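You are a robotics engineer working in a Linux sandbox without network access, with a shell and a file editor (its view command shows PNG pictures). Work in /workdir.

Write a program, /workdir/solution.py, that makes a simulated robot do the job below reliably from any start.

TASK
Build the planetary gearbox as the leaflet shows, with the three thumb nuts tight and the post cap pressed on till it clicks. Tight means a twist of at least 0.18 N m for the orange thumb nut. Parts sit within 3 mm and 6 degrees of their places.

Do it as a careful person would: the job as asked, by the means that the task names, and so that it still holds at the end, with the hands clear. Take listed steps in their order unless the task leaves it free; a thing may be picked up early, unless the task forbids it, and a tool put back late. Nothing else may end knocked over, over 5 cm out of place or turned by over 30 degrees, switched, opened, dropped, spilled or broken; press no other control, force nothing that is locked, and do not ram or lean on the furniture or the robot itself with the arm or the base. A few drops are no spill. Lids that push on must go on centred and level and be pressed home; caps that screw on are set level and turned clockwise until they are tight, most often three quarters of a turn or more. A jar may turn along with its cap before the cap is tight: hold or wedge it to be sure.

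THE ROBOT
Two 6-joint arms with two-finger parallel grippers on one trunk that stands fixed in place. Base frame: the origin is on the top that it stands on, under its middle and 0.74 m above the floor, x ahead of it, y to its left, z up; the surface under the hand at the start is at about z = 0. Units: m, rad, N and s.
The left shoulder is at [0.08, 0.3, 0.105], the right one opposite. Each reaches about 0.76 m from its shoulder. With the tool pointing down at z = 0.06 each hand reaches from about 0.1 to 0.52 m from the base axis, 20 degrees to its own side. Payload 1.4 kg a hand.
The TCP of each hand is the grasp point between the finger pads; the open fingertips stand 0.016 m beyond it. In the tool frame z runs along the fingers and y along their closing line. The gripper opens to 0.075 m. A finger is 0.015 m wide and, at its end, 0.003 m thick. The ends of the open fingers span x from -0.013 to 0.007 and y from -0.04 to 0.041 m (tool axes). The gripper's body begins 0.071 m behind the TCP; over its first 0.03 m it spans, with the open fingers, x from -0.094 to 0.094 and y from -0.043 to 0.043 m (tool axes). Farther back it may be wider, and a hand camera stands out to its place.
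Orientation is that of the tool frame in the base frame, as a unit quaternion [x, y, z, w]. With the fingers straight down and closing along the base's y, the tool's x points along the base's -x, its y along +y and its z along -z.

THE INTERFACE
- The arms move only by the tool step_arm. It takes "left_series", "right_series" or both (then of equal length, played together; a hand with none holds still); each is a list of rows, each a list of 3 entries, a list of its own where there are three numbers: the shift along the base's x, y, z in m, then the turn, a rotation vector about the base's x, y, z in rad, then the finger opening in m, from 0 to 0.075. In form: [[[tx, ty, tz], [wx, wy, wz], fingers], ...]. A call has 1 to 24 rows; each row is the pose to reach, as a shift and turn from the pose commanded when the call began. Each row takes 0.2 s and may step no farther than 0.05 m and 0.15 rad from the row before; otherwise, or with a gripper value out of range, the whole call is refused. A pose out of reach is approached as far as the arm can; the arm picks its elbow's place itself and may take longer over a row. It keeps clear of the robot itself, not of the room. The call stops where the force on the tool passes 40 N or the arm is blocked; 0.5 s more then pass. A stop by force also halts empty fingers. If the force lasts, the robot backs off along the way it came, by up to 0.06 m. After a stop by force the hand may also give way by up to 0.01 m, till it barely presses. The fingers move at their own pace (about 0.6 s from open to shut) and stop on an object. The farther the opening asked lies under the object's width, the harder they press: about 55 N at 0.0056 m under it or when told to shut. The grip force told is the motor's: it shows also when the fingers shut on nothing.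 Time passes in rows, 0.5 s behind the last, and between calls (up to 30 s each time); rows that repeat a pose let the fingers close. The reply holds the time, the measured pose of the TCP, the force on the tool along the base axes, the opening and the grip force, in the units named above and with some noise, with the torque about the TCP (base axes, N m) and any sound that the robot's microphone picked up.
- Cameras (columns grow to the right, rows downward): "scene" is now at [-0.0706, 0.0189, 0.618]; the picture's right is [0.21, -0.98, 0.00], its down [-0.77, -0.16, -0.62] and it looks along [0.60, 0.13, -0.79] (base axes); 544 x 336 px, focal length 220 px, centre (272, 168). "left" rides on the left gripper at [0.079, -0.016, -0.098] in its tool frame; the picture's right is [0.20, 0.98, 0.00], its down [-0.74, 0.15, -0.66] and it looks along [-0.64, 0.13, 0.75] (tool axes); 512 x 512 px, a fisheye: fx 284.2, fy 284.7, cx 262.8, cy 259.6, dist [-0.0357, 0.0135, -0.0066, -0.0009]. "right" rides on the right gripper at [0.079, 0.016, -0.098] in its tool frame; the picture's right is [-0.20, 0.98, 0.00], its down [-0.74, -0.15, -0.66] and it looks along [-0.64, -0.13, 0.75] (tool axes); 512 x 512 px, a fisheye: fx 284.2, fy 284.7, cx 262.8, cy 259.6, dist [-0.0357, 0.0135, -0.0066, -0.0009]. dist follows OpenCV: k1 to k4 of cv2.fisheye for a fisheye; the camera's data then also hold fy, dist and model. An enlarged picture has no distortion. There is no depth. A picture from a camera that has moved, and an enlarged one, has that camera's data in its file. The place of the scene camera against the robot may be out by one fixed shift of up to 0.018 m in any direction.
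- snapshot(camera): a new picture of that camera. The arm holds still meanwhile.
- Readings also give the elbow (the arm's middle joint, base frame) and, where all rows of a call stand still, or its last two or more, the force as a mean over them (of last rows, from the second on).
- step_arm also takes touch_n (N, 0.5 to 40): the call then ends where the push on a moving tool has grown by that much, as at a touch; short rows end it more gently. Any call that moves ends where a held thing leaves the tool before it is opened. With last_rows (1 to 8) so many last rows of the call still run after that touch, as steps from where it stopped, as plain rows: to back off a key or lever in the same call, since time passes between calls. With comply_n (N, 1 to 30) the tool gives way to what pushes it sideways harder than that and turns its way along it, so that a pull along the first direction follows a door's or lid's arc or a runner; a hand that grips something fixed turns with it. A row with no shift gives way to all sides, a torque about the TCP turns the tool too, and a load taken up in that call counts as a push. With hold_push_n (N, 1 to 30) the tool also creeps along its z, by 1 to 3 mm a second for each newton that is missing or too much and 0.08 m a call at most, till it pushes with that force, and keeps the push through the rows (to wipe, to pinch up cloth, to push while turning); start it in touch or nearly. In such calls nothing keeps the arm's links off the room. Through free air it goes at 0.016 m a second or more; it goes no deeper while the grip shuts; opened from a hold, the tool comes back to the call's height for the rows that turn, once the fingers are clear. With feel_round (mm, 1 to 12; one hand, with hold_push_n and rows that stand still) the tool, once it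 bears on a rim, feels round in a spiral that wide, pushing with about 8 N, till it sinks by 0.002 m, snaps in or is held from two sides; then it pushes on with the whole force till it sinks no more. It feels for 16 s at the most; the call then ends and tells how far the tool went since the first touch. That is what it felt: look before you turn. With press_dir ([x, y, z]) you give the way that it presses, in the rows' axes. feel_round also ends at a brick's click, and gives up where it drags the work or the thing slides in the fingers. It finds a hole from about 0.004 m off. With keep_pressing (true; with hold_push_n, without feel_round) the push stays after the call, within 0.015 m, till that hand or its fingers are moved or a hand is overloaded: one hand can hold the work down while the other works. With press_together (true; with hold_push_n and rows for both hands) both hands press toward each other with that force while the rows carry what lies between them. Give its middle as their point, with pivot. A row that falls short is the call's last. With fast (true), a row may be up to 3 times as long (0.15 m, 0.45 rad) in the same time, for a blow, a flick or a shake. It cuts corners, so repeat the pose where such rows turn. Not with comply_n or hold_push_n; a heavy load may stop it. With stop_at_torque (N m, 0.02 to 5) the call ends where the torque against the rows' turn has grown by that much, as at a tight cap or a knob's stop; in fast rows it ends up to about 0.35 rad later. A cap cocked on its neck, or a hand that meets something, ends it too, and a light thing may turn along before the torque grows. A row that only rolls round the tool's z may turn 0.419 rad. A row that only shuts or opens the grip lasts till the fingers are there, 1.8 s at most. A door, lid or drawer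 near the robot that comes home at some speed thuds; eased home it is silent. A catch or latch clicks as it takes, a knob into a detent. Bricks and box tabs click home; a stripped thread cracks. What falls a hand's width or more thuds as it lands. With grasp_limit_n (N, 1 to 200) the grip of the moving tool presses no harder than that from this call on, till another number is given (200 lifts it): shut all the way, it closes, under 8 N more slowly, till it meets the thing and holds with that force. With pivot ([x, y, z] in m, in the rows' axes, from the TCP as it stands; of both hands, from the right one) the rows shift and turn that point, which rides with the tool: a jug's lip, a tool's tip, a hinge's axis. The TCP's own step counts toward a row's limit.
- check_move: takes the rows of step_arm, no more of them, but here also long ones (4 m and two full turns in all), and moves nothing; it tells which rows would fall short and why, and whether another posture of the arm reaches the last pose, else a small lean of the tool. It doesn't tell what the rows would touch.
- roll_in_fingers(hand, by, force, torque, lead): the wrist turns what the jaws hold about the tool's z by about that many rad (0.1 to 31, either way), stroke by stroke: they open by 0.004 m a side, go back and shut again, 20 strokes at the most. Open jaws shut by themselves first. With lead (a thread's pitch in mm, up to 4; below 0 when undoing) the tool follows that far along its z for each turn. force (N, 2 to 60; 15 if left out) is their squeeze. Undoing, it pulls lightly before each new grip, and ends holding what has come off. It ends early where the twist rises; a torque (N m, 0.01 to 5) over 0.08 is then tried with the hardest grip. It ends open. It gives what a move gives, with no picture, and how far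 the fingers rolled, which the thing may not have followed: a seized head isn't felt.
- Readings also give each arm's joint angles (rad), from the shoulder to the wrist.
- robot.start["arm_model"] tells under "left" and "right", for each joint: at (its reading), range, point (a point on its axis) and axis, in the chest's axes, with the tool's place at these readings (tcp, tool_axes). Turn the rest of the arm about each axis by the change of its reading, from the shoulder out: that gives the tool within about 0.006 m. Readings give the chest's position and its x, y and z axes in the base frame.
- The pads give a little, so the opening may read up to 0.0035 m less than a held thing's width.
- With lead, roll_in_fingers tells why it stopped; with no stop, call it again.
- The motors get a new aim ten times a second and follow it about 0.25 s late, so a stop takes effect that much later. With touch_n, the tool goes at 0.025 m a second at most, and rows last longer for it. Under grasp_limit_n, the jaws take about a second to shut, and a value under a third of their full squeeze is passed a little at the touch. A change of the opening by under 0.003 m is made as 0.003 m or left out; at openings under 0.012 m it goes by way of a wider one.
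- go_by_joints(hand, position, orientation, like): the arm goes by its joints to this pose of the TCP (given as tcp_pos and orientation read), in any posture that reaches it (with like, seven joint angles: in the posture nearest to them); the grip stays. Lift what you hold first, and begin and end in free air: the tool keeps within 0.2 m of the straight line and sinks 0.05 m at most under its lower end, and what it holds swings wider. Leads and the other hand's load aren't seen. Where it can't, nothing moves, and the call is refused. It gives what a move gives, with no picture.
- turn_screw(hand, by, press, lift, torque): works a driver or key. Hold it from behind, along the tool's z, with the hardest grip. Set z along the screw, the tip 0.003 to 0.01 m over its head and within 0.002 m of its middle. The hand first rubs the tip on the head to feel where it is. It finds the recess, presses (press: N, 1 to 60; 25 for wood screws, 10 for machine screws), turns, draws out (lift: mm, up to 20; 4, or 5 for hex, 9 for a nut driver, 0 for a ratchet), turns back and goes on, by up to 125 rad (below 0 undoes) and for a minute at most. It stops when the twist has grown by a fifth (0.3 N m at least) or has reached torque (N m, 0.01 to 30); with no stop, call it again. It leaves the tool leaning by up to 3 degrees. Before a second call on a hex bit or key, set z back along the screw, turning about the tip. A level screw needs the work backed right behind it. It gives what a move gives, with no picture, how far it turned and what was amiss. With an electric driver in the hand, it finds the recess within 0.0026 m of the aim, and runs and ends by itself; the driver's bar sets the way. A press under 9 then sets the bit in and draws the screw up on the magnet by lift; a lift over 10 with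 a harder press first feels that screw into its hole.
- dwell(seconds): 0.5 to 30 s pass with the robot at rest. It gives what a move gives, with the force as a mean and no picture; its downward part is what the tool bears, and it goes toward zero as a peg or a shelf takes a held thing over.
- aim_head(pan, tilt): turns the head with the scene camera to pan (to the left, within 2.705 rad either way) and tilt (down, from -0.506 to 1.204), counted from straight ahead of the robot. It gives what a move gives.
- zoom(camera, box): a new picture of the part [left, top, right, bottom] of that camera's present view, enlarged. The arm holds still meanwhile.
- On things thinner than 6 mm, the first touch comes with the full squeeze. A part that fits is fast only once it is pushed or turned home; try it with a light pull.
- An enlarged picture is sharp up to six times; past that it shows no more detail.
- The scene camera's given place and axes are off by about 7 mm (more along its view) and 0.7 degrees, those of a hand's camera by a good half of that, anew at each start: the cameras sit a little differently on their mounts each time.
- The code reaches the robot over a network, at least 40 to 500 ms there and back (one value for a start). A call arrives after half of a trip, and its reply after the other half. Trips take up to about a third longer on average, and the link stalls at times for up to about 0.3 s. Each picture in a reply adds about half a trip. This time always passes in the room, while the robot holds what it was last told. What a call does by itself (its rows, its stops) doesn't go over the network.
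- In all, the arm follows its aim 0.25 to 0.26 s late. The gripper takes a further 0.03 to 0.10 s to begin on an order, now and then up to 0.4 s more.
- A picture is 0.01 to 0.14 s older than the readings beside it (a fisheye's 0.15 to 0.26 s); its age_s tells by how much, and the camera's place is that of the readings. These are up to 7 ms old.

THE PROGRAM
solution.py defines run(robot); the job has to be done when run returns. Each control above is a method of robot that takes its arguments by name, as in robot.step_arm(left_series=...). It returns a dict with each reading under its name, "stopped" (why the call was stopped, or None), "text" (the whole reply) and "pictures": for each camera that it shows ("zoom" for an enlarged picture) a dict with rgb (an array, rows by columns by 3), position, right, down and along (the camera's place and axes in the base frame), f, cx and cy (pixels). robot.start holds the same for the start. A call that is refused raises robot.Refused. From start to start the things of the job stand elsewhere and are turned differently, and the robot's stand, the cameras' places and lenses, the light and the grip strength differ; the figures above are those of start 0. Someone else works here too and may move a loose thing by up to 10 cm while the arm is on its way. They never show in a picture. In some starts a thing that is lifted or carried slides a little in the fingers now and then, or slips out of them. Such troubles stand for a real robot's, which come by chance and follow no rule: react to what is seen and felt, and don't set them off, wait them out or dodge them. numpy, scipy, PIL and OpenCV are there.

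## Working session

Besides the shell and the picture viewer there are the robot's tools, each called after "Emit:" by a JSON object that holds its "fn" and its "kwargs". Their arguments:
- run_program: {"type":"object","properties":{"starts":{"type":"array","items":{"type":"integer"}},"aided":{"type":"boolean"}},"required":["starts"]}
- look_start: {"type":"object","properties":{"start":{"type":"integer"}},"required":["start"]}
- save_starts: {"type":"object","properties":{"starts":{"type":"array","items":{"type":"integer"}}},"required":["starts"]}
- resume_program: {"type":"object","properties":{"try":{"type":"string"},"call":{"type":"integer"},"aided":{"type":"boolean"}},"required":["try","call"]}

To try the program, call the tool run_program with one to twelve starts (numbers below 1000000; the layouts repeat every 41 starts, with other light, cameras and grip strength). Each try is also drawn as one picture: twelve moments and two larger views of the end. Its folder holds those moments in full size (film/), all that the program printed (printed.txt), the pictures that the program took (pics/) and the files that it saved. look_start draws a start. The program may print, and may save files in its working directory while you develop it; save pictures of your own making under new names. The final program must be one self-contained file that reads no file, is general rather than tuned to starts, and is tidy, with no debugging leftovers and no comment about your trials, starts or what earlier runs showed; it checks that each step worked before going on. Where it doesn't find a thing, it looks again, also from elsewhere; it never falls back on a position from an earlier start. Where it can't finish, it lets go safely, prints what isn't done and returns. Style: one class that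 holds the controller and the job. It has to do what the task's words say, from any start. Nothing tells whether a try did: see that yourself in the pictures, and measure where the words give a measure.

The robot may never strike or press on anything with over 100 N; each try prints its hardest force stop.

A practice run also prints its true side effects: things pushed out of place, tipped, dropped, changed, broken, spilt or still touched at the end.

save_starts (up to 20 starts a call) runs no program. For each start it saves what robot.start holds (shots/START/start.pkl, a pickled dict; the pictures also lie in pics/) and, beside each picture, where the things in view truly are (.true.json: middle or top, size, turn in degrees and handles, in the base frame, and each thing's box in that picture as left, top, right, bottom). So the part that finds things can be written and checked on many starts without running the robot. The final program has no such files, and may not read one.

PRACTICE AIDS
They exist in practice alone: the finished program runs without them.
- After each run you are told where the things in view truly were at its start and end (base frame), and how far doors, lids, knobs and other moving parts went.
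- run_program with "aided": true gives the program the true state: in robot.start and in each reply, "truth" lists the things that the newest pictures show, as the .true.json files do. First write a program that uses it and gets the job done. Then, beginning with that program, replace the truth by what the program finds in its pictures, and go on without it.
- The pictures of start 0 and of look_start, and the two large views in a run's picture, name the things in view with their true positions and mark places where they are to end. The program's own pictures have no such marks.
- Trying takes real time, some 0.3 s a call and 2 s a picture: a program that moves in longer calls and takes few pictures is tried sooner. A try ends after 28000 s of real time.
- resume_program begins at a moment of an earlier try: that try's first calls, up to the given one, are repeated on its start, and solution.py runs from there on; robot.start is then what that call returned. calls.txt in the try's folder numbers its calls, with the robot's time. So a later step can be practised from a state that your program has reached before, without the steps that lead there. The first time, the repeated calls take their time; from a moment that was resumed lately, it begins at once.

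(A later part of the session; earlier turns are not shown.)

Emit:
{"fn": "run_program", "kwargs": {"starts": [21,22,23,24,25,26,27,28]}}

```text
start 21: the program ran to its end; ended at 1592 s after 1445 calls; force stops 0; side effects: none; picture: runs/041_start21/film.png
truly, at the start (base frame, m): gearbox base middle [0.329, 0.272, 0.045], turned -90.0 degrees; sealed bearing middle [0.156, 0.246, 0.005], turned 9.0 degrees; planet carrier middle [0.375, 0.423, 0.016], turned -22.0 degrees; ring gear middle [0.491, 0.573, 0.024], turned -49.0 degrees; planet gear middle [0.49, 0.187, 0.014], turned -4.0 degrees; planet gear middle [0.157, 0.321, 0.014], turned -130.0 degrees; planet gear middle [0.297, 0.161, 0.014], turned -6.0 degrees; sun gear middle [0.4, 0.159, 0.025], turned 80.0 degrees; three-armed cover middle [0.482, 0.024, 0.004], turned -2.0 degrees; hand crank middle [0.037, 0.12, 0.018], turned -130.0 degrees; orange thumb nut middle [0.169, 0.146, 0.008], turned -77.0 degrees; orange thumb nut middle [0.216, 0.006, 0.008], turned -16.0 degrees; orange thumb nut middle [0.33, 0.065, 0.008], turned -28.0 degrees; post cap middle [0.478, 0.306, 0.008], turned 92.0 degrees; fan cover middle [0.46, -0.368, 0.034], turned -90.0 degrees; terminal plug middle [0.395, -0.198, 0.019], turned -90.0 degrees
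truly, at the end (base frame, m): gearbox base middle [0.327, 0.272, 0.045], turned -90.0 degrees; sealed bearing middle [0.318, 0.272, 0.015], turned -6.0 degrees; planet carrier middle [0.31, 0.272, 0.035], turned -91.0 degrees; ring gear middle [0.326, 0.272, 0.034], turned -90.0 degrees; planet gear middle [0.333, 0.297, 0.041], turned 30.0 degrees; planet gear middle [0.333, 0.246, 0.041], turned 90.0 degrees; planet gear middle [0.288, 0.272, 0.041], turned 28.0 degrees; sun gear middle [0.318, 0.272, 0.052], turned 90.0 degrees; three-armed cover middle [0.311, 0.285, 0.062], turned 30.0 degrees; hand crank middle [0.319, 0.257, 0.086], turned -90.0 degrees; orange thumb nut middle [0.38, 0.271, 0.074], turned -92.0 degrees; orange thumb nut middle [0.287, 0.218, 0.074], turned 16.0 degrees; orange thumb nut middle [0.287, 0.325, 0.074], turned -58.0 degrees; post cap middle [0.318, 0.272, 0.087], turned 2.0 degrees; fan cover middle [0.46, -0.368, 0.034], turned -90.0 degrees; controller base middle [0.31, -0.368, 0.025], turned -90.0 degrees
Setback: the carrier is not where it was.
Setback: the sun is not where it was.
The gearbox is built.

start 22: the program ran to its end; ended at 2191 s after 1763 calls; force stops 0; side effects: none; picture: runs/041_start22/film.png
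truly, at the start (base frame, m): gearbox base middle [0.328, 0.076, 0.045], turned -86.0 degrees; sealed bearing middle [0.324, 0.367, 0.005], turned 85.0 degrees; planet carrier middle [0.475, 0.111, 0.016], turned 23.0 degrees; ring gear middle [0.454, 0.344, 0.024], turned 27.0 degrees; planet gear middle [0.252, 0.198, 0.014], turned 105.0 degrees; planet gear middle [0.187, 0.075, 0.014], turned -155.0 degrees; planet gear middle [0.5, 0.211, 0.014], turned 176.0 degrees; sun gear middle [0.123, 0.034, 0.025], turned 30.0 degrees; three-armed cover middle [0.44, -0.107, 0.004], turned -167.0 degrees; hand crank middle [0.13, 0.149, 0.018], turned -39.0 degrees; orange thumb nut middle [0.339, -0.275, 0.008], turned 130.0 degrees; orange thumb nut middle [0.19, -0.005, 0.008], turned 117.0 degrees; orange thumb nut middle [0.312, -0.143, 0.008], turned -170.0 degrees; post cap middle [0.209, 0.402, 0.008], turned -92.0 degrees; driver module middle [0.395, -0.333, 0.019], turned -90.0 degrees; driver module middle [0.445, -0.333, 0.019], turned -90.0 degrees
truly, at the end (base frame, m): gearbox base middle [0.355, 0.092, 0.045], turned -111.0 degrees; sealed bearing middle [0.347, 0.095, 0.015], turned 6.0 degrees; planet carrier middle [0.34, 0.098, 0.035], turned -110.0 degrees; ring gear middle [0.345, 0.103, 0.034], turned 9.0 degrees; planet gear middle [0.352, 0.066, 0.041], turned 8.0 degrees; planet gear middle [0.319, 0.106, 0.041], turned -141.0 degrees; planet gear middle [0.37, 0.114, 0.041], turned -82.0 degrees; sun gear middle [0.347, 0.096, 0.052], turned 70.0 degrees; three-armed cover middle [0.334, 0.085, 0.062], turned 129.0 degrees; hand crank middle [0.342, 0.082, 0.086], turned -110.0 degrees; orange thumb nut middle [0.299, 0.056, 0.074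], turned 50.0 degrees; orange thumb nut middle [0.405, 0.074, 0.074], turned -7.0 degrees; orange thumb nut middle [0.337, 0.157, 0.074], turned -160.0 degrees; post cap middle [0.347, 0.096, 0.087], turned -99.0 degrees; driver module middle [0.345, -0.333, 0.019], turned -90.0 degrees; driver module middle [0.395, -0.333, 0.019], turned -90.0 degrees
Setback: the carrier is not where it was.
Setback: the nut does not go onto its pin.
Setback: the nut is not where it was.
The gearbox is built.

start 23: the program ran to its end; ended at 1816 s after 918 calls; force stops 0; side effects: none; picture: runs/041_start23/film.png
truly, at the start (base frame, m): gearbox base middle [0.32, 0.102, 0.045], turned -84.0 degrees; sealed bearing middle [0.254, 0.46, 0.005], turned -11.0 degrees; planet carrier middle [0.313, 0.335, 0.016], turned -16.0 degrees; ring gear middle [0.581, 0.392, 0.024], turned -21.0 degrees; planet gear middle [0.375, 0.409, 0.014], turned 92.0 degrees; planet gear middle [0.264, 0.25, 0.014], turned 69.0 degrees; planet gear middle [0.204, 0.208, 0.014], turned 10.0 degrees; sun gear middle [0.335, -0.138, 0.025], turned 43.0 degrees; three-armed cover middle [0.474, 0.076, 0.004], turned 92.0 degrees; hand crank middle [0.297, -0.032, 0.018], turned -53.0 degrees; orange thumb nut middle [0.192, 0.134, 0.008], turned 28.0 degrees; orange thumb nut middle [0.081, 0.016, 0.008], turned -3.0 degrees; orange thumb nut middle [0.168, 0.084, 0.008], turned -172.0 degrees; post cap middle [0.396, -0.037, 0.008], turned 149.0 degrees; driver module middle [0.395, -0.283, 0.019], turned -90.0 degrees; driver module middle [0.445, -0.283, 0.019], turned -90.0 degrees
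truly, at the end (base frame, m): gearbox base middle [0.32, 0.102, 0.045], turned -84.0 degrees; sealed bearing middle [0.311, 0.102, 0.015], turned -98.0 degrees; planet carrier middle [0.303, 0.101, 0.035], turned -84.0 degrees; ring gear middle [0.581, 0.392, 0.024], turned -21.0 degrees; planet gear middle [0.375, 0.409, 0.014], turned 92.0 degrees; planet gear middle [0.264, 0.25, 0.014], turned 69.0 degrees; planet gear middle [0.204, 0.208, 0.014], turned 10.0 degrees; sun gear middle [0.335, -0.138, 0.025], turned 43.0 degrees; three-armed cover middle [0.474, 0.076, 0.004], turned 92.0 degrees; hand crank middle [0.297, -0.032, 0.018], turned -53.0 degrees; orange thumb nut middle [0.192, 0.134, 0.008], turned 28.0 degrees; orange thumb nut middle [0.081, 0.016, 0.008], turned -3.0 degrees; orange thumb nut middle [0.168, 0.084, 0.008], turned -172.0 degrees; post cap middle [0.396, -0.037, 0.008], turned 149.0 degrees; driver module middle [0.345, -0.283, 0.019], turned -90.0 degrees; driver module middle [0.395, -0.283, 0.019], turned -90.0 degrees
Stopped because the ring is not to be found. Not done: ring, planet, planet, planet, sun, cover, nut, nut, nut, crank, cap.

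start 24: the program ran to its end; ended at 1612 s after 1170 calls; force stops 0; side effects: none; picture: runs/041_start24/film.png
truly, at the start (base frame, m): gearbox base middle [0.39, 0.219, 0.045], turned -79.0 degrees; sealed bearing middle [0.405, 0.1, 0.005], turned -73.0 degrees; planet carrier middle [0.231, 0.344, 0.016], turned -155.0 degrees; ring gear middle [0.469, 0.394, 0.024], turned -93.0 degrees; planet gear middle [0.328, 0.387, 0.014], turned 139.0 degrees; planet gear middle [0.241, 0.427, 0.014], turned 69.0 degrees; planet gear middle [0.144, 0.465, 0.014], turned 34.0 degrees; sun gear middle [0.511, 0.128, 0.025], turned -48.0 degrees; three-armed cover middle [0.445, -0.07, 0.004], turned -111.0 degrees; hand crank middle [0.513, 0.21, 0.018], turned 67.0 degrees; orange thumb nut middle [0.234, 0.097, 0.008], turned 69.0 degrees; orange thumb nut middle [0.279, 0.183, 0.008], turned -82.0 degrees; orange thumb nut middle [0.228, -0.049, 0.008], turned -24.0 degrees; post cap middle [0.364, 0.465, 0.008], turned 110.0 degrees; terminal plug middle [0.395, -0.298, 0.019], turned -90.0 degrees; yellow fuse middle [0.445, -0.298, 0.017], turned -90.0 degrees
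truly, at the end (base frame, m): gearbox base middle [0.39, 0.219, 0.045], turned -79.0 degrees; sealed bearing middle [0.382, 0.217, 0.015], turned -92.0 degrees; planet carrier middle [0.384, 0.224, 0.035], turned 160.0 degrees; ring gear middle [0.389, 0.218, 0.034], turned -80.0 degrees; planet gear middle [0.352, 0.212, 0.041], turned 131.0 degrees; planet gear middle [0.4, 0.194, 0.041], turned 10.0 degrees; planet gear middle [0.392, 0.245, 0.041], turned 11.0 degrees; sun gear middle [0.382, 0.217, 0.052], turned -80.0 degrees; three-armed cover middle [0.397, 0.22, 0.062], turned -79.0 degrees; hand crank middle [0.384, 0.203, 0.086], turned -81.0 degrees; orange thumb nut middle [0.341, 0.264, 0.074], turned 35.0 degrees; orange thumb nut middle [0.442, 0.229, 0.074], turned -170.0 degrees; orange thumb nut middle [0.361, 0.159, 0.074], turned -70.0 degrees; post cap middle [0.381, 0.217, 0.087], turned 74.0 degrees; plug-in relay middle [0.345, -0.298, 0.019], turned -90.0 degrees; terminal plug middle [0.395, -0.298, 0.019], turned -90.0 degrees
The gearbox is built.

start 25: the program ran to its end; ended at 2324 s after 1906 calls; force stops 0; side effects: none; picture: runs/041_start25/film.png
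truly, at the start (base frame, m): gearbox base middle [0.305, 0.068, 0.045], turned -83.0 degrees; sealed bearing middle [0.343, -0.075, 0.005], turned -151.0 degrees; planet carrier middle [0.07, 0.146, 0.016], turned -32.0 degrees; ring gear middle [0.383, 0.278, 0.024], turned -71.0 degrees; planet gear middle [0.169, 0.107, 0.014], turned -175.0 degrees; planet gear middle [0.428, 0.399, 0.014], turned -78.0 degrees; sun gear middle [0.217, 0.204, 0.025], turned -103.0 degrees; three-armed cover middle [0.454, -0.22, 0.004], turned -100.0 degrees; hand crank middle [0.088, -0.055, 0.018], turned -52.0 degrees; orange thumb nut middle [0.183, -0.151, 0.008], turned 15.0 degrees; orange thumb nut middle [0.171, -0.074, 0.008], turned 103.0 degrees; orange thumb nut middle [0.227, -0.089, 0.008], turned -50.0 degrees; post cap middle [0.281, -0.145, 0.008], turned 134.0 degrees; driver module middle [0.395, -0.333, 0.019], turned -90.0 degrees; driver module middle [0.445, -0.333, 0.019], turned -90.0 degrees; driver module middle [0.345, -0.333, 0.019], turned -90.0 degrees
truly, at the end (base frame, m): gearbox base middle [0.307, 0.066, 0.045], turned -83.0 degrees; planet carrier middle [0.291, 0.063, 0.035], turned -83.0 degrees; ring gear middle [0.306, 0.066, 0.034], turned -83.0 degrees; planet gear middle [0.269, 0.061, 0.041], turned -54.0 degrees; planet gear middle [0.31, 0.092, 0.041], turned -170.0 degrees; sun gear middle [0.299, 0.064, 0.052], turned -172.0 degrees; three-armed cover middle [0.314, 0.067, 0.062], turned -83.0 degrees; hand crank middle [0.301, 0.05, 0.086], turned -82.0 degrees; orange thumb nut middle [0.275, 0.007, 0.074], turned 35.0 degrees; orange thumb nut middle [0.261, 0.114, 0.074], turned 149.0 degrees; orange thumb nut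 middle [0.36, 0.073, 0.074], turned -3.0 degrees; post cap middle [0.299, 0.064, 0.087], turned 143.0 degrees; driver module middle [0.345, -0.333, 0.019], turned -90.0 degrees; driver module middle [0.395, -0.333, 0.019], turned -90.0 degrees; driver module middle [0.295, -0.333, 0.019], turned -90.0 degrees; driver module middle [0.445, -0.333, 0.019], turned -90.0 degrees
Setback: the nut is not where it was.
Setback: there is no room for the fingers at the crank.
Setback: the crank slipped out of the fingers.
The gearbox is built.

start 26: the program ran to its end; ended at 2214 s after 2526 calls; force stops 0; side effects: none; picture: runs/041_start26/film.png
truly, at the start (base frame, m): gearbox base middle [0.178, -0.003, 0.045], turned -148.0 degrees; sealed bearing middle [0.304, 0.14, 0.005], turned -40.0 degrees; planet carrier middle [0.413, 0.046, 0.016], turned 11.0 degrees; ring gear middle [0.425, 0.243, 0.024], turned -99.0 degrees; planet gear middle [0.22, 0.178, 0.014], turned -89.0 degrees; planet gear middle [0.371, 0.377, 0.014], turned -3.0 degrees; planet gear middle [0.304, 0.378, 0.014], turned 150.0 degrees; sun gear middle [0.187, -0.317, 0.025], turned 59.0 degrees; three-armed cover middle [0.443, -0.264, 0.004], turned 36.0 degrees; hand crank middle [0.456, -0.115, 0.018], turned 161.0 degrees; orange thumb nut middle [0.48, 0.117, 0.008], turned 125.0 degrees; orange thumb nut middle [0.517, -0.073, 0.008], turned -88.0 degrees; orange thumb nut middle [0.321, -0.152, 0.008], turned 23.0 degrees; post cap middle [0.356, 0.127, 0.008], turned -15.0 degrees; driver module middle [0.395, -0.383, 0.019], turned -90.0 degrees; driver module middle [0.445, -0.383, 0.019], turned -90.0 degrees
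truly, at the end (base frame, m): gearbox base middle [0.173, -0.008, 0.045], turned -138.0 degrees; sealed bearing middle [0.167, -0.001, 0.015], turned -56.0 degrees; planet carrier middle [0.164, -0.009, 0.035], turned -17.0 degrees; ring gear middle [0.172, -0.007, 0.034], turned -137.0 degrees; planet gear middle [0.146, 0.02, 0.041], turned -135.0 degrees; planet gear middle [0.196, 0.005, 0.041], turned -168.0 degrees; planet gear middle [0.158, -0.03, 0.041], turned -46.0 degrees; sun gear middle [0.167, -0.001, 0.052], turned -137.0 degrees; three-armed cover middle [0.178, -0.012, 0.062], turned -138.0 degrees; hand crank middle [0.157, -0.011, 0.086], turned -137.0 degrees; orange thumb nut middle [0.185, 0.058, 0.074], turned 37.0 degrees; orange thumb nut middle [0.106, -0.014, 0.074], turned -48.0 degrees; orange thumb nut middle [0.209, -0.047, 0.074], turned 55.0 degrees; post cap middle [0.167, -0.001, 0.087], turned -94.0 degrees; driver module middle [0.345, -0.383, 0.019], turned -90.0 degrees; driver module middle [0.395, -0.383, 0.019], turned -90.0 degrees
Setback: the planet slipped out of the fingers.
Setback: the planet slipped out of the fingers.
Setback: the planet slipped out of the fingers.
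Setback: the planet slipped out of the fingers.
Setback: the cover slipped out of the fingers.
The gearbox is built.

start 27: the program ran to its end; ended at 1957 s after 1386 calls; force stops 0; side effects: none; picture: runs/041_start27/film.png
truly, at the start (base frame, m): gearbox base middle [0.329, 0.072, 0.045], turned -90.0 degrees; sealed bearing middle [0.212, 0.064, 0.005], turned 29.0 degrees; planet carrier middle [0.42, 0.216, 0.016], turned 113.0 degrees; ring gear middle [0.387, 0.357, 0.024], turned -79.0 degrees; planet gear middle [0.234, 0.376, 0.014], turned -177.0 degrees; planet gear middle [0.202, 0.233, 0.014], turned -159.0 degrees; planet gear middle [0.481, 0.08, 0.014], turned 125.0 degrees; sun gear middle [0.204, -0.003, 0.025], turned 72.0 degrees; three-armed cover middle [0.4, -0.107, 0.004], turned -4.0 degrees; hand crank middle [0.12, -0.009, 0.018], turned 117.0 degrees; orange thumb nut middle [0.444, -0.25, 0.008], turned -4.0 degrees; orange thumb nut middle [0.291, -0.16, 0.008], turned -113.0 degrees; orange thumb nut middle [0.266, -0.067, 0.008], turned 37.0 degrees; post cap middle [0.426, 0.133, 0.008], turned 98.0 degrees; driver module middle [0.395, -0.333, 0.019], turned -90.0 degrees; driver module middle [0.445, -0.333, 0.019], turned -90.0 degrees
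truly, at the end (base frame, m): gearbox base middle [0.33, 0.071, 0.045], turned -89.0 degrees; planet carrier middle [0.324, 0.077, 0.035], turned 151.0 degrees; ring gear middle [0.329, 0.071, 0.034], turned -89.0 degrees; planet gear middle [0.336, 0.097, 0.041], turned -180.0 degrees; planet gear middle [0.336, 0.044, 0.041], turned 121.0 degrees; planet gear middle [0.291, 0.07, 0.041], turned 120.0 degrees; sun gear middle [0.32, 0.07, 0.052], turned 91.0 degrees; three-armed cover middle [0.313, 0.085, 0.062], turned 30.0 degrees; hand crank middle [0.321, 0.056, 0.086], turned -89.0 degrees; orange thumb nut middle [0.29, 0.017, 0.074], turned -113.0 degrees; orange thumb nut middle [0.289, 0.124, 0.074], turned -88.0 degrees; orange thumb nut middle [0.383, 0.071, 0.074], turned 84.0 degrees; post cap middle [0.321, 0.071, 0.087], turned 9.0 degrees; driver module middle [0.345, -0.333, 0.019], turned -90.0 degrees
The gearbox is built.

start 28: the program ran to its end; ended at 1632 s after 1309 calls; force stops 0; side effects: none; picture: runs/041_start28/film.png
truly, at the start (base frame, m): gearbox base middle [0.347, 0.342, 0.045], turned -77.0 degrees; sealed bearing middle [0.279, 0.195, 0.005], turned -41.0 degrees; planet carrier middle [0.323, 0.54, 0.016], turned -123.0 degrees; ring gear middle [0.487, 0.541, 0.024], turned -174.0 degrees; planet gear middle [0.343, 0.683, 0.014], turned 114.0 degrees; planet gear middle [0.275, 0.655, 0.014], turned 58.0 degrees; planet gear middle [0.172, 0.604, 0.014], turned -179.0 degrees; sun gear middle [0.235, 0.494, 0.025], turned -57.0 degrees; three-armed cover middle [0.467, 0.115, 0.004], turned -89.0 degrees; hand crank middle [0.143, 0.069, 0.018], turned 47.0 degrees; orange thumb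 nut middle [0.375, 0.148, 0.008], turned -161.0 degrees; orange thumb nut middle [0.321, 0.106, 0.008], turned -60.0 degrees; orange thumb nut middle [0.21, 0.437, 0.008], turned 12.0 degrees; post cap middle [0.498, 0.403, 0.008], turned 110.0 degrees; fan cover middle [0.46, -0.268, 0.034], turned -90.0 degrees; controller base middle [0.31, -0.268, 0.025], turned -90.0 degrees
truly, at the end (base frame, m): gearbox base middle [0.347, 0.341, 0.045], turned -77.0 degrees; planet carrier middle [0.341, 0.346, 0.035], turned 161.0 degrees; ring gear middle [0.336, 0.332, 0.034], turned 163.0 degrees; planet gear middle [0.348, 0.368, 0.041], turned 13.0 degrees; planet gear middle [0.358, 0.317, 0.041], turned 73.0 degrees; planet gear middle [0.309, 0.333, 0.041], turned 133.0 degrees; sun gear middle [0.338, 0.339, 0.052], turned -78.0 degrees; three-armed cover middle [0.327, 0.351, 0.062], turned 43.0 degrees; hand crank middle [0.341, 0.325, 0.086], turned -78.0 degrees; orange thumb nut middle [0.295, 0.384, 0.074], turned -172.0 degrees; orange thumb nut middle [0.32, 0.28, 0.074], turned -65.0 degrees; orange thumb nut middle [0.398, 0.354, 0.074], turned 161.0 degrees; post cap middle [0.338, 0.339, 0.087], turned 123.0 degrees
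Setback: the planet slipped out of the fingers.
Setback: the sun slipped out of the fingers.
The gearbox is built.
```

```bash
cd /workdir; ls runs/041_start23 runs/041_start23/pics | head -40; cat runs/041_start23/printed.txt
```

```text
runs/041_start23:
calls.txt
film
film.png
pics
printed.txt
solution.py

runs/041_start23/pics:
000_left.json
000_left.png
000_right.json
000_right.png
000_scene.json
000_scene.png
005_scene.json
005_scene.png
009_left.json
009_left.png
013_left.json
013_left.png
021_left.json
021_left.png
026_left.json
026_left.png
030_left.json
030_left.png
036_left.json
036_left.png
040_left.json
040_left.png
044_left.json
044_left.png
048_left.json
048_left.png
052_left.json
052_left.png
056_left.json
056_left.png
061_left.json
Stopped because the ring is not to be found. Not done: ring, planet, planet, planet, sun, cover, nut, nut, nut, crank, cap.
```

View /workdir/runs/041_start23/film.png

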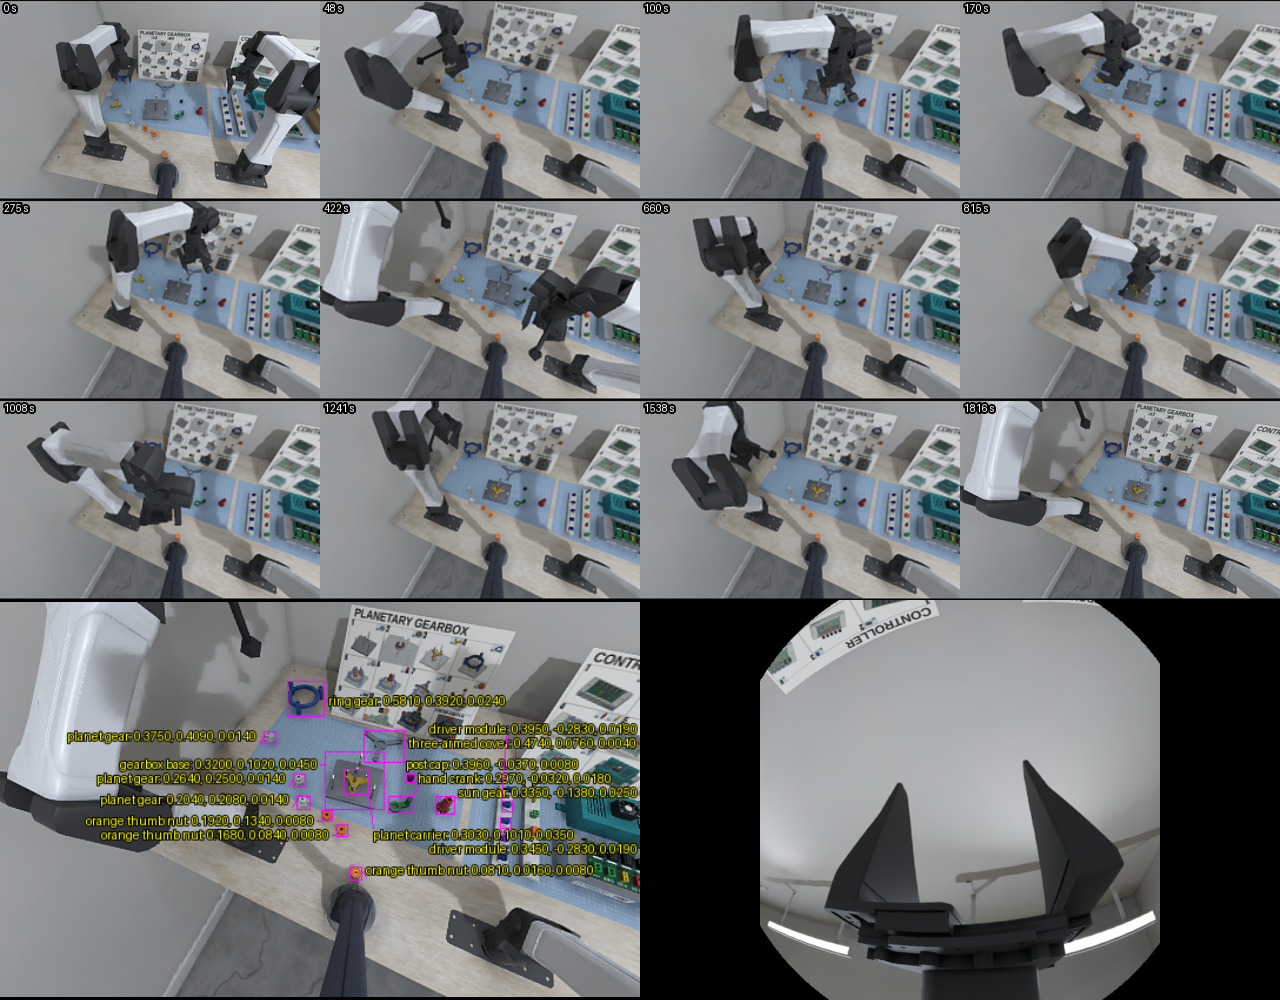

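```bash
cd /workdir; cat src/q_travel.py; cat src/g_room.py
```

```text
    # ------------------------------------------------------------ keeping clear

    def other_arm(self, arm):
        return self.arms['left' if arm.side == 'right' else 'right']

    def ready_arms(self):
        return [arm for arm in self.arms.values() if arm.tint is not None]

    def bodies(self, without=None):
        """Models and poses of the known things on the table."""
        parts = self.loose + ([] if self.base is None else [self.base, *self.mounted, self.threaded])
        return [(part.kind.model, part.pose) for part in parts if part is not None and part is not without]

    def gaps(self, arm, angles, load=np.zeros((0, 4))):
        """About how far an arm in a posture is from the leaflet and the wall, and from the robot's own body."""
        upper, fore, hand = arm_balls(arm.shape, angles)
        hand = np.r_[hand, load]
        moving = np.r_[upper[-3:], fore, hand]
        x, y, z, radius = moving.T
        leaflet = (self.mat.far - x) * 0.94 + z * 0.34 - 0.7 * radius
        wall = self.mat.left + 0.105 - y - radius
        pole = np.hypot(x, y) - radius - np.interp(z, (0.03, 0.12), (0.06, 0.02))
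        own = min(pole.min(), ball_gap(hand, upper), ball_gap(moving, self.other_arm(arm).parked_balls))
        return min(leaflet.min(), wall.min()), own

    def barred(self, arm, postures, opening):
        """Which of a series of postures the robot would not go to, while the other arm parks."""
        other = self.other_arm(arm)
        parking = other.aim + np.outer(np.minimum(np.arange(1, len(postures) + 1) / 4, 1), PARKED - other.aim)
        reply = self.ask('check_move', **self.series(arm, postures, opening), **self.series(other, parking, OPEN))
        rows = re.findall(r'\d+', reply.get(arm.side + ' hand would fall short', '').split('(')[0])
        return np.isin(np.arange(len(postures)) + 1, np.array(rows, int))

    def travel(self, arm, goal):
        """Go to a posture by a way that keeps clear of everything."""
        if goal is not PARKED:
            self.park(self.other_arm(arm))
        points, load = hand_points(self.gripper, arm.width)[::3], np.zeros((0, 3))
        if arm.held is not None:
            load = thinned(apply(arm.held.in_hand, arm.held.kind.model.skin), 6 * MM)
            points, load = np.r_[points, load], thinned(load, 25 * MM)
        land = relief(self.bodies() + self.fixtures(), (0.25, 0.15), 0.7, 4 * MM)

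        def gaps(angles):
            tool = true_tool(arm.shape, angles)
            lowered = apply(tool, points) - 0.012 * UP
            balls = np.c_[apply(tool, load), np.full(len(load), 0.01)]
            return np.array([room_in(land, lowered), lowered[:, 2].min() + 0.01, *self.gaps(arm, angles, balls)])

        needed = np.minimum(np.minimum(gaps(arm.angles), gaps(goal)) - 0.002, 0.02)
        best = (-0.02, None)
        for way in self.ways(arm, goal):
            postures = list(map(along_path([arm.angles, *way, goal]), np.linspace(0.02, 0.98, 40)))
            least = np.min([gaps(angles) for angles in postures], 0)
            margin = np.min(least - needed)
            if margin > best[0] and not (least[3] < GUARD_ZONE and self.barred(arm, postures[1::2], arm.opening).any()):
                best = (margin, way)
            if best[0] >= 0:
                break
        if best[1] is None:
            raise Setback('there is no free way for the %s arm' % arm.side)
        self.swing(arm, *best[1], goal)

    def parked(self, arm):
        return np.abs(arm.angles - PARKED).max() < 0.1

    def park(self, arm):
        if not self.parked(arm):
            self.travel(arm, PARKED)

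    def ways(self, arm, goal):
        """Lists of postures to go through, the shorter detours first."""
        yield []
        ends = [arm.angles, goal]
        wrists = [wrist_place(arm.shape, angles) for angles in ends]
        for height, nearest, farthest in ((0.3, 0, 1), (0.33, 0.2, 0.33), (0.38, 0.2, 0.26), (0.42, 0.12, 0.16)):
            lifted = [with_wrist_at(arm.shape, angles, np.clip(out, nearest, farthest), np.clip(z, height, 0.42))
                      for angles, (out, z) in zip(ends, wrists)]
            if all(angles is not None for angles in lifted):
                yield from (lifted[:1], lifted[1:], [(lifted[0] + lifted[1]) / 2], lifted)

    def fixtures(self):
        """The plates under the arms and the pole, and the room that the other kit takes, as bodies."""
        plates = [(self.plate, upright(*arm.shape.foot[:2])) for arm in self.arms.values()]
        return plates + [(self.flange, np.eye(4)), (self.other_kit, upright(self.mat.far, self.mat.right))]

    # ------------------------------------------------------------ measuring the mat and the arms

    def find_mat(self):
        """Fold the arms away, turn the head to the mat and take its edges, on the safe side."""
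        for arm in self.arms.values():
            out, height = wrist_place(arm.shape, arm.angles)
            lifted = with_wrist_at(arm.shape, arm.angles, out - 0.08, height + 0.04)
            self.swing(arm, *([] if lifted is None else [lifted]), np.r_[arm.angles[0], -0.6, 1.6, 1.2, 0, 0], PARKED)
        for pan, tilt in ((0.4, 1.05), (0.1, 0.95), (0.7, 1.0)):
            self.ask('aim_head', pan=pan, tilt=tilt)
            picture = self.ask('snapshot', camera='scene')['pictures']['scene']
            tint = mat_tint(picture, camera_pose(picture))
            self.mat = None if tint is None else mat_edges([make_view(picture, camera_pose(picture))], tint)
            if self.mat is not None:
                self.mat.far, self.mat.left = self.mat.far - 0.03, self.mat.left - 0.02
                return
        raise Setback('the cutting mat is not to be seen')

    def lookouts(self, arm, spots, farthest, count=1500):
        """Free postures high over the table, and for each which of the spots its camera shows well."""
        postures, shown = [], []
        for _ in range(count):
            heading, out = self.random.uniform(-1.9, 1.9), self.random.uniform(0.19, 0.47)
            position = np.r_[arm.shape.foot[:2] + polar(out, heading), self.random.uniform(0.155, 0.2)]
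            tool = hand_pose(position, heading + self.random.uniform(-1.8, 1.8), self.random.uniform(-0.1, 0.5))
            tool = nudged(tool, np.r_[0, 0, 0, self.random.normal(0, 0.1, 3)])
            angles = angles_for(arm.shape, tool, 0.08)
            if angles is None or position[1] < self.mat.right - 0.03:
                continue
            seen = in_clear_view(apply(inverse(tool @ arm.shape.camera), spots), farthest)
            if seen.any() and min(self.gaps(arm, angles)) > 0.03:
                postures.append(angles)
                shown.append(seen)
        return np.reshape(postures, (-1, 6)), np.reshape(shown, (-1, len(spots)))

    def measuring_postures(self, arm, count):
        """A tour of unlike postures from which the hand's camera sees the mat well."""
        spots = table_spots(self.mat.near + 0.03, self.mat.far, self.mat.right + 0.03, self.mat.left)
        postures, shown = self.lookouts(arm, spots, 0.4, 2000)
        postures, chosen = postures[shown.sum(1) >= 20], [USUAL_ANGLES]
        for _ in range(min(count, len(postures))):
            novelty = np.linalg.norm((postures[:, None] - chosen) * (1.5, 1, 1, 1, 1.5, 0.6), axis=2).min(1)
            chosen.append(postures[np.argmax(novelty)])
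        tour, chosen = [arm.angles], chosen[1:]
        while chosen:
            tour.append(chosen.pop(np.argmin(np.linalg.norm((np.array(chosen) - tour[-1]) * JOINT_WEIGHT, axis=1))))
        return tour[1:]

    def calibrate(self, arm):
        """Learn from pictures of the grid how an arm and its camera truly stand."""
        span, errors, taken = (self.mat.right + 0.03, self.mat.left + 0.07), np.zeros(len(ERROR_DOUBT)), []
        for _ in range(3):
            for angles in self.measuring_postures(arm, 12):
                with suppress(Setback):
                    self.travel(arm, angles)
                    self.rest()
                    taken.append(SimpleNamespace(picture=self.view(arm).picture, angles=arm.angles, seen=None))
            for askew in (True, False):
                shape = corrected(arm.nominal, errors)
                for shot in [shot for shot in taken if shot.seen is None]:
                    shot.seen = camera_by_grid(shot.picture, true_tool(shape, shot.angles) @ shape.camera, span, askew)
                pairs = [(shot.angles, shot.seen) for shot in taken if shot.seen is not None]
                if pairs:
                    errors, miss = fit_errors(arm.nominal, pairs, errors)
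            if len(pairs) >= 9 and miss < 1.2:
                break
        else:
            raise Setback('the %s arm could not be measured against the mat' % arm.side)
        if self.grid_shift is None:
            self.grid_shift = errors[12:14].copy()
        errors[12:14] = wrapped(errors[12:14] - self.grid_shift, GRID_PITCH * GRID_BOLD)
        arm.shape = corrected(arm.nominal, errors)
        views = [make_view(shot.picture, true_tool(arm.shape, shot.angles) @ arm.shape.camera) for shot in taken]
        tints = [mat_tint(view.picture, view.frame) for view in views]
        arm.tint = np.median([tint for tint in tints if tint is not None], 0)
        if arm.side == 'left':
            self.mat = mat_edges(views, arm.tint) or self.mat


# ---------------------------------------------------------------- clearance

def table_spots(near, far, right, left):
    return np.stack(np.meshgrid(np.arange(near, far, 0.035), np.arange(right, left, 0.035), 0), -1).reshape(-1, 3)


def relief(bodies, centre, half, cell):
    """For each millimetre of height, the level distance to anything that high, round a centre."""
    low, count = np.asarray(centre[:2]) - half, int(2 * half / cell)
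    heights = np.zeros((count, count), np.uint8)
    for model, frame in bodies:
        points = apply(frame, model.skin)
        index = np.floor((points[:, :2] - low) / cell).astype(int)
        inside = np.all((index >= 0) & (index < count), 1)
        tops = np.clip(np.rint(points[inside, 2] / MM), 0, 250).astype(np.uint8)
        np.maximum.at(heights, tuple(index[inside].T), tops)
    heights = cv2.morphologyEx(heights, cv2.MORPH_CLOSE, np.ones((2, 2), np.uint8), borderValue=0)
    levels = np.unique(heights)
    layers = [cv2.distanceTransform(np.uint8(heights <= level), cv2.DIST_L2, 5) for level in levels]
    return SimpleNamespace(low=low, cell=cell, layers=(np.minimum(layers, 0.05 / cell) - 0.5) * cell,
                           layer_at=np.searchsorted(levels, np.arange(256), 'right') - 1)


def room_in(land, points):
    """The least level distance from some points to the things that reach as high as they are."""
    index = np.clip(((points[:, :2] - land.low) / land.cell).astype(int), 0, land.layers.shape[1] - 1)
    layer = land.layer_at[np.clip(points[:, 2] / MM, 0, 255).astype(int)]
    return float(land.layers[layer, index[:, 0], index[:, 1]].min())


HAND_BALLS = np.array([[-44, 0, -115, 34], [-44, 0, -165, 38], [-68, 30, -72, 34], [-68, -30, -72, 34],
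                       [-18, 32, -68, 32], [-18, -32, -68, 32], [-15, 0, -25, 36], [0, 0, 0, 20],
                       [35, 0, -120, 18]]) * MM


def arm_balls(shape, angles):
    """Rows of x, y, z and radius that hold the foot and the upper arm, the forearm, and the hand of an arm."""
    shoulder, elbow, pitch, _, tool = shape.stand @ np.array(link_frames(shape, angles * shape.gain + shape.offset))
    column = [[*shape.foot[:2], z, 0.048] for z in (0.03, 0.07, 0.11)]
    column += [[*shape.foot[:2] + (0, y), 0, 0.036] for y in (-0.075, -0.04, 0.04, 0.075)]
    upper = np.linspace([*shoulder[:3, 3], 0.036], [*elbow[:3, 3], 0.046], 7)
    fore = np.linspace([*apply(elbow, (-0.045, 0, 0)), 0.048], [*pitch[:3, 3], 0.042], 7)
    motor = [[*apply(pitch, (out, 0, shape.wrist)), 0.04] for out in (-0.065, 0)]
    camera = [[*apply(tool @ shape.camera, (0, 0, -0.015)), 0.022]]
    return np.r_[column, upper], fore, np.r_[motor, np.c_[apply(tool, HAND_BALLS[:, :3]), HAND_BALLS[:, 3]], camera]


def ball_gap(some, others):
    return np.min(np.linalg.norm(some[:, None, :3] - others[:, :3], axis=2) - some[:, None, 3] - others[:, 3])


def wrist_place(shape, angles):
    """The wrist's level distance from the foot, and its height."""
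    wrist = link_frames(shape, angles)[3][:3, 3]
    return np.linalg.norm((wrist - shape.foot)[:2]), wrist[2]


def with_wrist_at(shape, angles, out, height):
    """A posture like the given one, with the wrist at that distance from the foot and that height, or None."""
    for pitch in np.arange(min(angles[1:4].sum(), np.pi), 2.0, -0.08):
        rotation = turn((0, pitch, 0))
        lifted = backward(shape, pose(np.r_[shape.foot[:2] + (out, 0), height] + rotation @ shape.hand, rotation))
        if lifted is not None and joint_room(shape, lifted) > 0.05:
            return np.r_[angles[0], lifted[1:4], angles[4:]]
    return None


def along_path(corners):
    """A function from 0 to 1 that runs through some postures."""
    corners = np.array(corners)
    marks = np.r_[0, np.cumsum(np.linalg.norm(np.diff(corners, axis=0) * JOINT_WEIGHT, axis=1) + 1e-6)]
    return lambda share: np.array([np.interp(share * marks[-1], marks, column) for column in corners.T])
```

```bash
cd /workdir; cat src/s_plan.py; sed -n 157,260p src/p_class.py
```

```text
    # ------------------------------------------------------------ choosing grips

    def strain(self, arm, tool, opening, land, lift, least, guarded=True):
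        """How awkward it is to bring the opened hand straight down by lift to a pose; infinite if it cannot be done."""
        postures = [angles_for(arm.shape, raised(tool, height), 0.05) for height in (0, lift)]
        if postures[0] is None or postures[1] is None:
            return np.inf
        points = apply(tool, hand_points(self.gripper, opening))
        room = room_in(land, points)
        if room < least or np.min(points[:, 2] - 0.1 * np.linalg.norm(points - tool[:3, 3], axis=1)) < -3.5 * MM:
            return np.inf
        outer, own = np.min([self.gaps(arm, angles) for angles in postures], 0)
        if outer < 0.004 or own < (-0.025 if guarded else GUARD_ZONE):
            return np.inf
        joints = min(joint_room(arm.shape, angles) for angles in postures)
        tried = sum(np.linalg.norm(difference(tool, other) * (40, 40, 40, 3, 3, 3)) < 1 for other in self.spoilt)
        shortfalls = np.clip([1 - room / (least + 3 * MM), 1 - outer / 0.035, 0.5 - own / 0.07, 1 - joints / 0.2], 0, 1)
        strain = 2.5 * np.sum(shortfalls ** 2) + 0.15 * abs(postures[0][5]) + 0.4 * abs(postures[0][4]) + 2 * tried
        return strain + (self.guard_strain(arm, tool, postures[1], opening) if own < GUARD_ZONE else 0)

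    def guard_strain(self, arm, tool, above, opening):
        """Ask whether the robot lets the hand come down to a pose near its body, and with how much play."""
        shifts = [np.r_[polar(play, way), -play / 2, 0, 0, 0] for play in (3 * MM, 7 * MM) for way in AROUND[::4]]
        around = [angles_for(arm.shape, nudged(tool, shift), 0.0) for shift in shifts]
        outside = with_wrist_at(arm.shape, above, max(0.26, wrist_place(arm.shape, above)[0]), 0.33)
        if outside is None or any(angles is None for angles in around):
            return np.inf
        barred = self.barred(arm, [*np.linspace(arm.aim, outside, 6)[1:], above, *around], opening)
        return np.inf if barred[5:12].any() else 1.5 * barred[12:].any()

    def pick_strains(self, arm, part, frame, wanted=None):
        """The strain of each grip on a part that stands in this pose."""
        land = relief(self.bodies(part) + self.fixtures() + [(part.kind.model, frame)], frame[:3, 3], 0.2, MM)
        return np.array([np.inf if wanted is not None and not wanted[number] else grip.cost
                         + self.strain(arm, frame @ grip.tool, grip.width + PICK_SLACK, land, PICK_LIFT, 2.5 * MM)
                         for number, grip in enumerate(part.kind.grips)])

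    def seat_strains(self, arm, kind, seats):
        """The strain of each grip (rows) at some copies of a seat (columns)."""
        land, known = relief(self.bodies(self.threaded), seats[0][:3, 3], 0.2, MM), {}
        strains, lift = np.zeros((len(kind.grips), len(seats))), CLEAR_HEIGHT - seats[0][2, 3]
        for column, frame in enumerate(seats):
            for row, grip in enumerate(kind.grips):
                tool = frame @ grip.tool
                key = tuple(np.rint(tool[:3].ravel() * 2000).astype(int))
                if key not in known:
                    known[key] = self.strain(arm, tool, grip.width + RELEASE_SLACK, land, lift, MM)
                strains[row, column] = known[key]
        return strains

    def moves_aside(self, part, grips):
        """Ways to take a part from where it is hard to get at, only to put it down again."""
        land = relief(self.bodies() + self.fixtures(), part.pose[:3, 3], 0.2, MM)
        others = relief(self.bodies(part) + self.fixtures(), part.pose[:3, 3], 0.2, MM)
        return [(self.strain(arm, part.pose @ grip.tool, opening_for(grip, PICK_SLACK), land, PICK_LIFT, 2 * MM)
                 + grip.cost + hurdle(arm), arm, grip, None) for grip in grips
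                if room_in(others, apply(part.pose, swept_points(part.kind, grip, self.gripper))) > 0
                for arm in self.arms.values()]

    def moves_to_seat(self, part, seat):
        """Ways to take a standing part to its seat; if these are awkward, also to a free spot first."""
        kind, arms, goals, options = part.kind, list(self.arms.values()), copies(part.kind, seat), []
        picks = [self.pick_strains(arm, part, part.pose) for arm in arms]
        seats = [self.seat_strains(arm, kind, goals) for arm in arms]
        for arm, pick, seating in zip(arms, picks, seats):
            row, column = np.unravel_index(np.argmin(pick[:, None] + seating), seating.shape)
            options.append((pick[row] + seating[row, column] + hurdle(arm), arm, kind.grips[row], goals[column]))
        if min(option[0] for option in options) > AWKWARD and np.min(picks) < np.inf:
            for frame in self.free_spots(part):
                onward = min(np.min(self.pick_strains(arm, part, frame, seating.min(1) < np.inf) + seating.min(1))
                             + hurdle(arm) for arm, seating in zip(arms, seats))
                for arm, pick in zip(arms, picks) if onward < np.inf else ():
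                    strains = pick + self.pick_strains(arm, part, frame, pick < np.inf)
                    options.append((0.6 * strains.min() + hurdle(arm) + onward + RELAY_STRAIN, arm,
                                    kind.grips[np.argmin(strains)], frame))
        return options + (self.moves_aside(part, sweeping_grips(kind)) if np.min(picks) > AWKWARD else [])

    def plan_move(self, part, seat):
        """The part to move, an arm, a grip and a goal: the seat, a spot on the mat, or None for wherever there is room.

        Where the given part is hemmed in, the one to move is its neighbour."""
        for mover in sorted(self.loose, key=lambda other: apart(other.pose, part.pose)):
            if apart(mover.pose, part.pose) > mover.kind.radius + part.kind.radius + 0.05:
                continue
            if tilt_of(mover.pose) > 0.1:
                options = self.moves_aside(mover, righting_grips(mover.kind, mover.pose, self.gripper))
            else:
                options = self.moves_to_seat(part, seat) if mover is part else self.moves_aside(mover, mover.kind.grips)
            strain, arm, grip, goal = min(options, key=lambda option: option[0], default=(np.inf, None, None, None))
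            if strain < np.inf:
                self.note('plan', mover.kind.name, arm.side, strain, goal, mover.pose, mover.pose @ grip.tool, grip.aside)
                return mover, arm, grip, goal
        self.forget(part)
        raise Setback('no hand can take the %s to its place' % part.kind.name)

    def resting_place(self, arm):
        """A free pose on the mat, as near upright as the hand can bring it, in which to let go of the held part."""
        part, land = arm.held, relief(self.bodies() + self.fixtures(), (0.3, 0.15), 0.6, 3 * MM)
        spots = [spot @ upright(0, 0, 0, yaw) for spot in self.free_spots(part, 24) for yaw in AROUND[::3]]
        axis, opening = part.in_hand[1, :3] * np.copysign(1, -part.in_hand[0, 2]), arm.width + 0.009
        for lean in np.arange(0, 3, 0.07):
            leaning = pose(rotation=turn(lean * axis))
            leaning = raised(leaning, -lowest(part.kind.model, leaning))
            if tilt_of(leaning @ inverse(part.in_hand)) < 2.25:
                continue
            frames = [spot @ leaning for spot in spots]
            strains = [self.strain(arm, frame @ inverse(part.in_hand), opening, land, PICK_LIFT, 5 * MM, False)
                       + lean * abs(frame[:2, 2] @ unit((frame[:3, 3] - arm.shape.foot)[:2])) for frame in frames]
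            if min(strains, default=np.inf) < 2.5:
                self.note('resting place', part.kind.name, lean, min(strains), frames[np.argmin(strains)])
                return frames[np.argmin(strains)]
        raise Setback('there is no place to put the %s down' % part.kind.name)

    def free_spots(self, part, count=16):
        """Some poses on the mat in which a part stands clear of all else."""
        mat, land = self.mat, relief(self.bodies(part) + self.fixtures(), (0.3, 0.15), 0.6, 3 * MM)
        frames = [upright(self.random.uniform(max(mat.near - 0.03, 0.15), mat.far - 0.06),
                          self.random.uniform(mat.right + 0.04, mat.left - 0.06), 0, self.random.uniform(0, FULL))
                  for _ in range(600)]
        rooms = [min(room_in(land, apply(frame, part.kind.dots[::9]) * (1, 1, 0)), 0.04) for frame in frames]
        merits = [room - 0.04 * abs(apart(frame, (self.base or part).pose) - 0.16) - 0.03 * apart(frame, part.pose)
                  for room, frame in zip(rooms, frames)]
        return [frames[number] for number in np.argsort(merits)[::-1][:4 * count:4] if rooms[number] > 0.008]
        self.command(arm, [arm.angles])

    def set_fingers(self, arm, opening):
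        if opening != arm.opening:
            arm.opening = opening
            self.command(arm, [arm.aim])

    def view(self, arm, centre=None, half=0.05):
        """A picture of a hand's camera; with a centre, enlarged to show that much on each side of it."""
        if centre is None:
            picture = self.ask('snapshot', camera=arm.side)['pictures'][arm.side]
        else:
            local = apply(inverse(self.tool(arm) @ arm.shape.camera), centre)
            picture = self.ask('zoom', camera=arm.side, box=zoom_box(arm.blank, local, half))['pictures']['zoom']
        arm.angles = backward(arm.nominal, camera_pose(picture) @ inverse(arm.nominal.camera))
        return make_view(picture, self.tool(arm) @ arm.shape.camera)

    def rest(self):
        """Wait until the pictures show the arm standing still."""
        self.ask('dwell', seconds=0.5)
```

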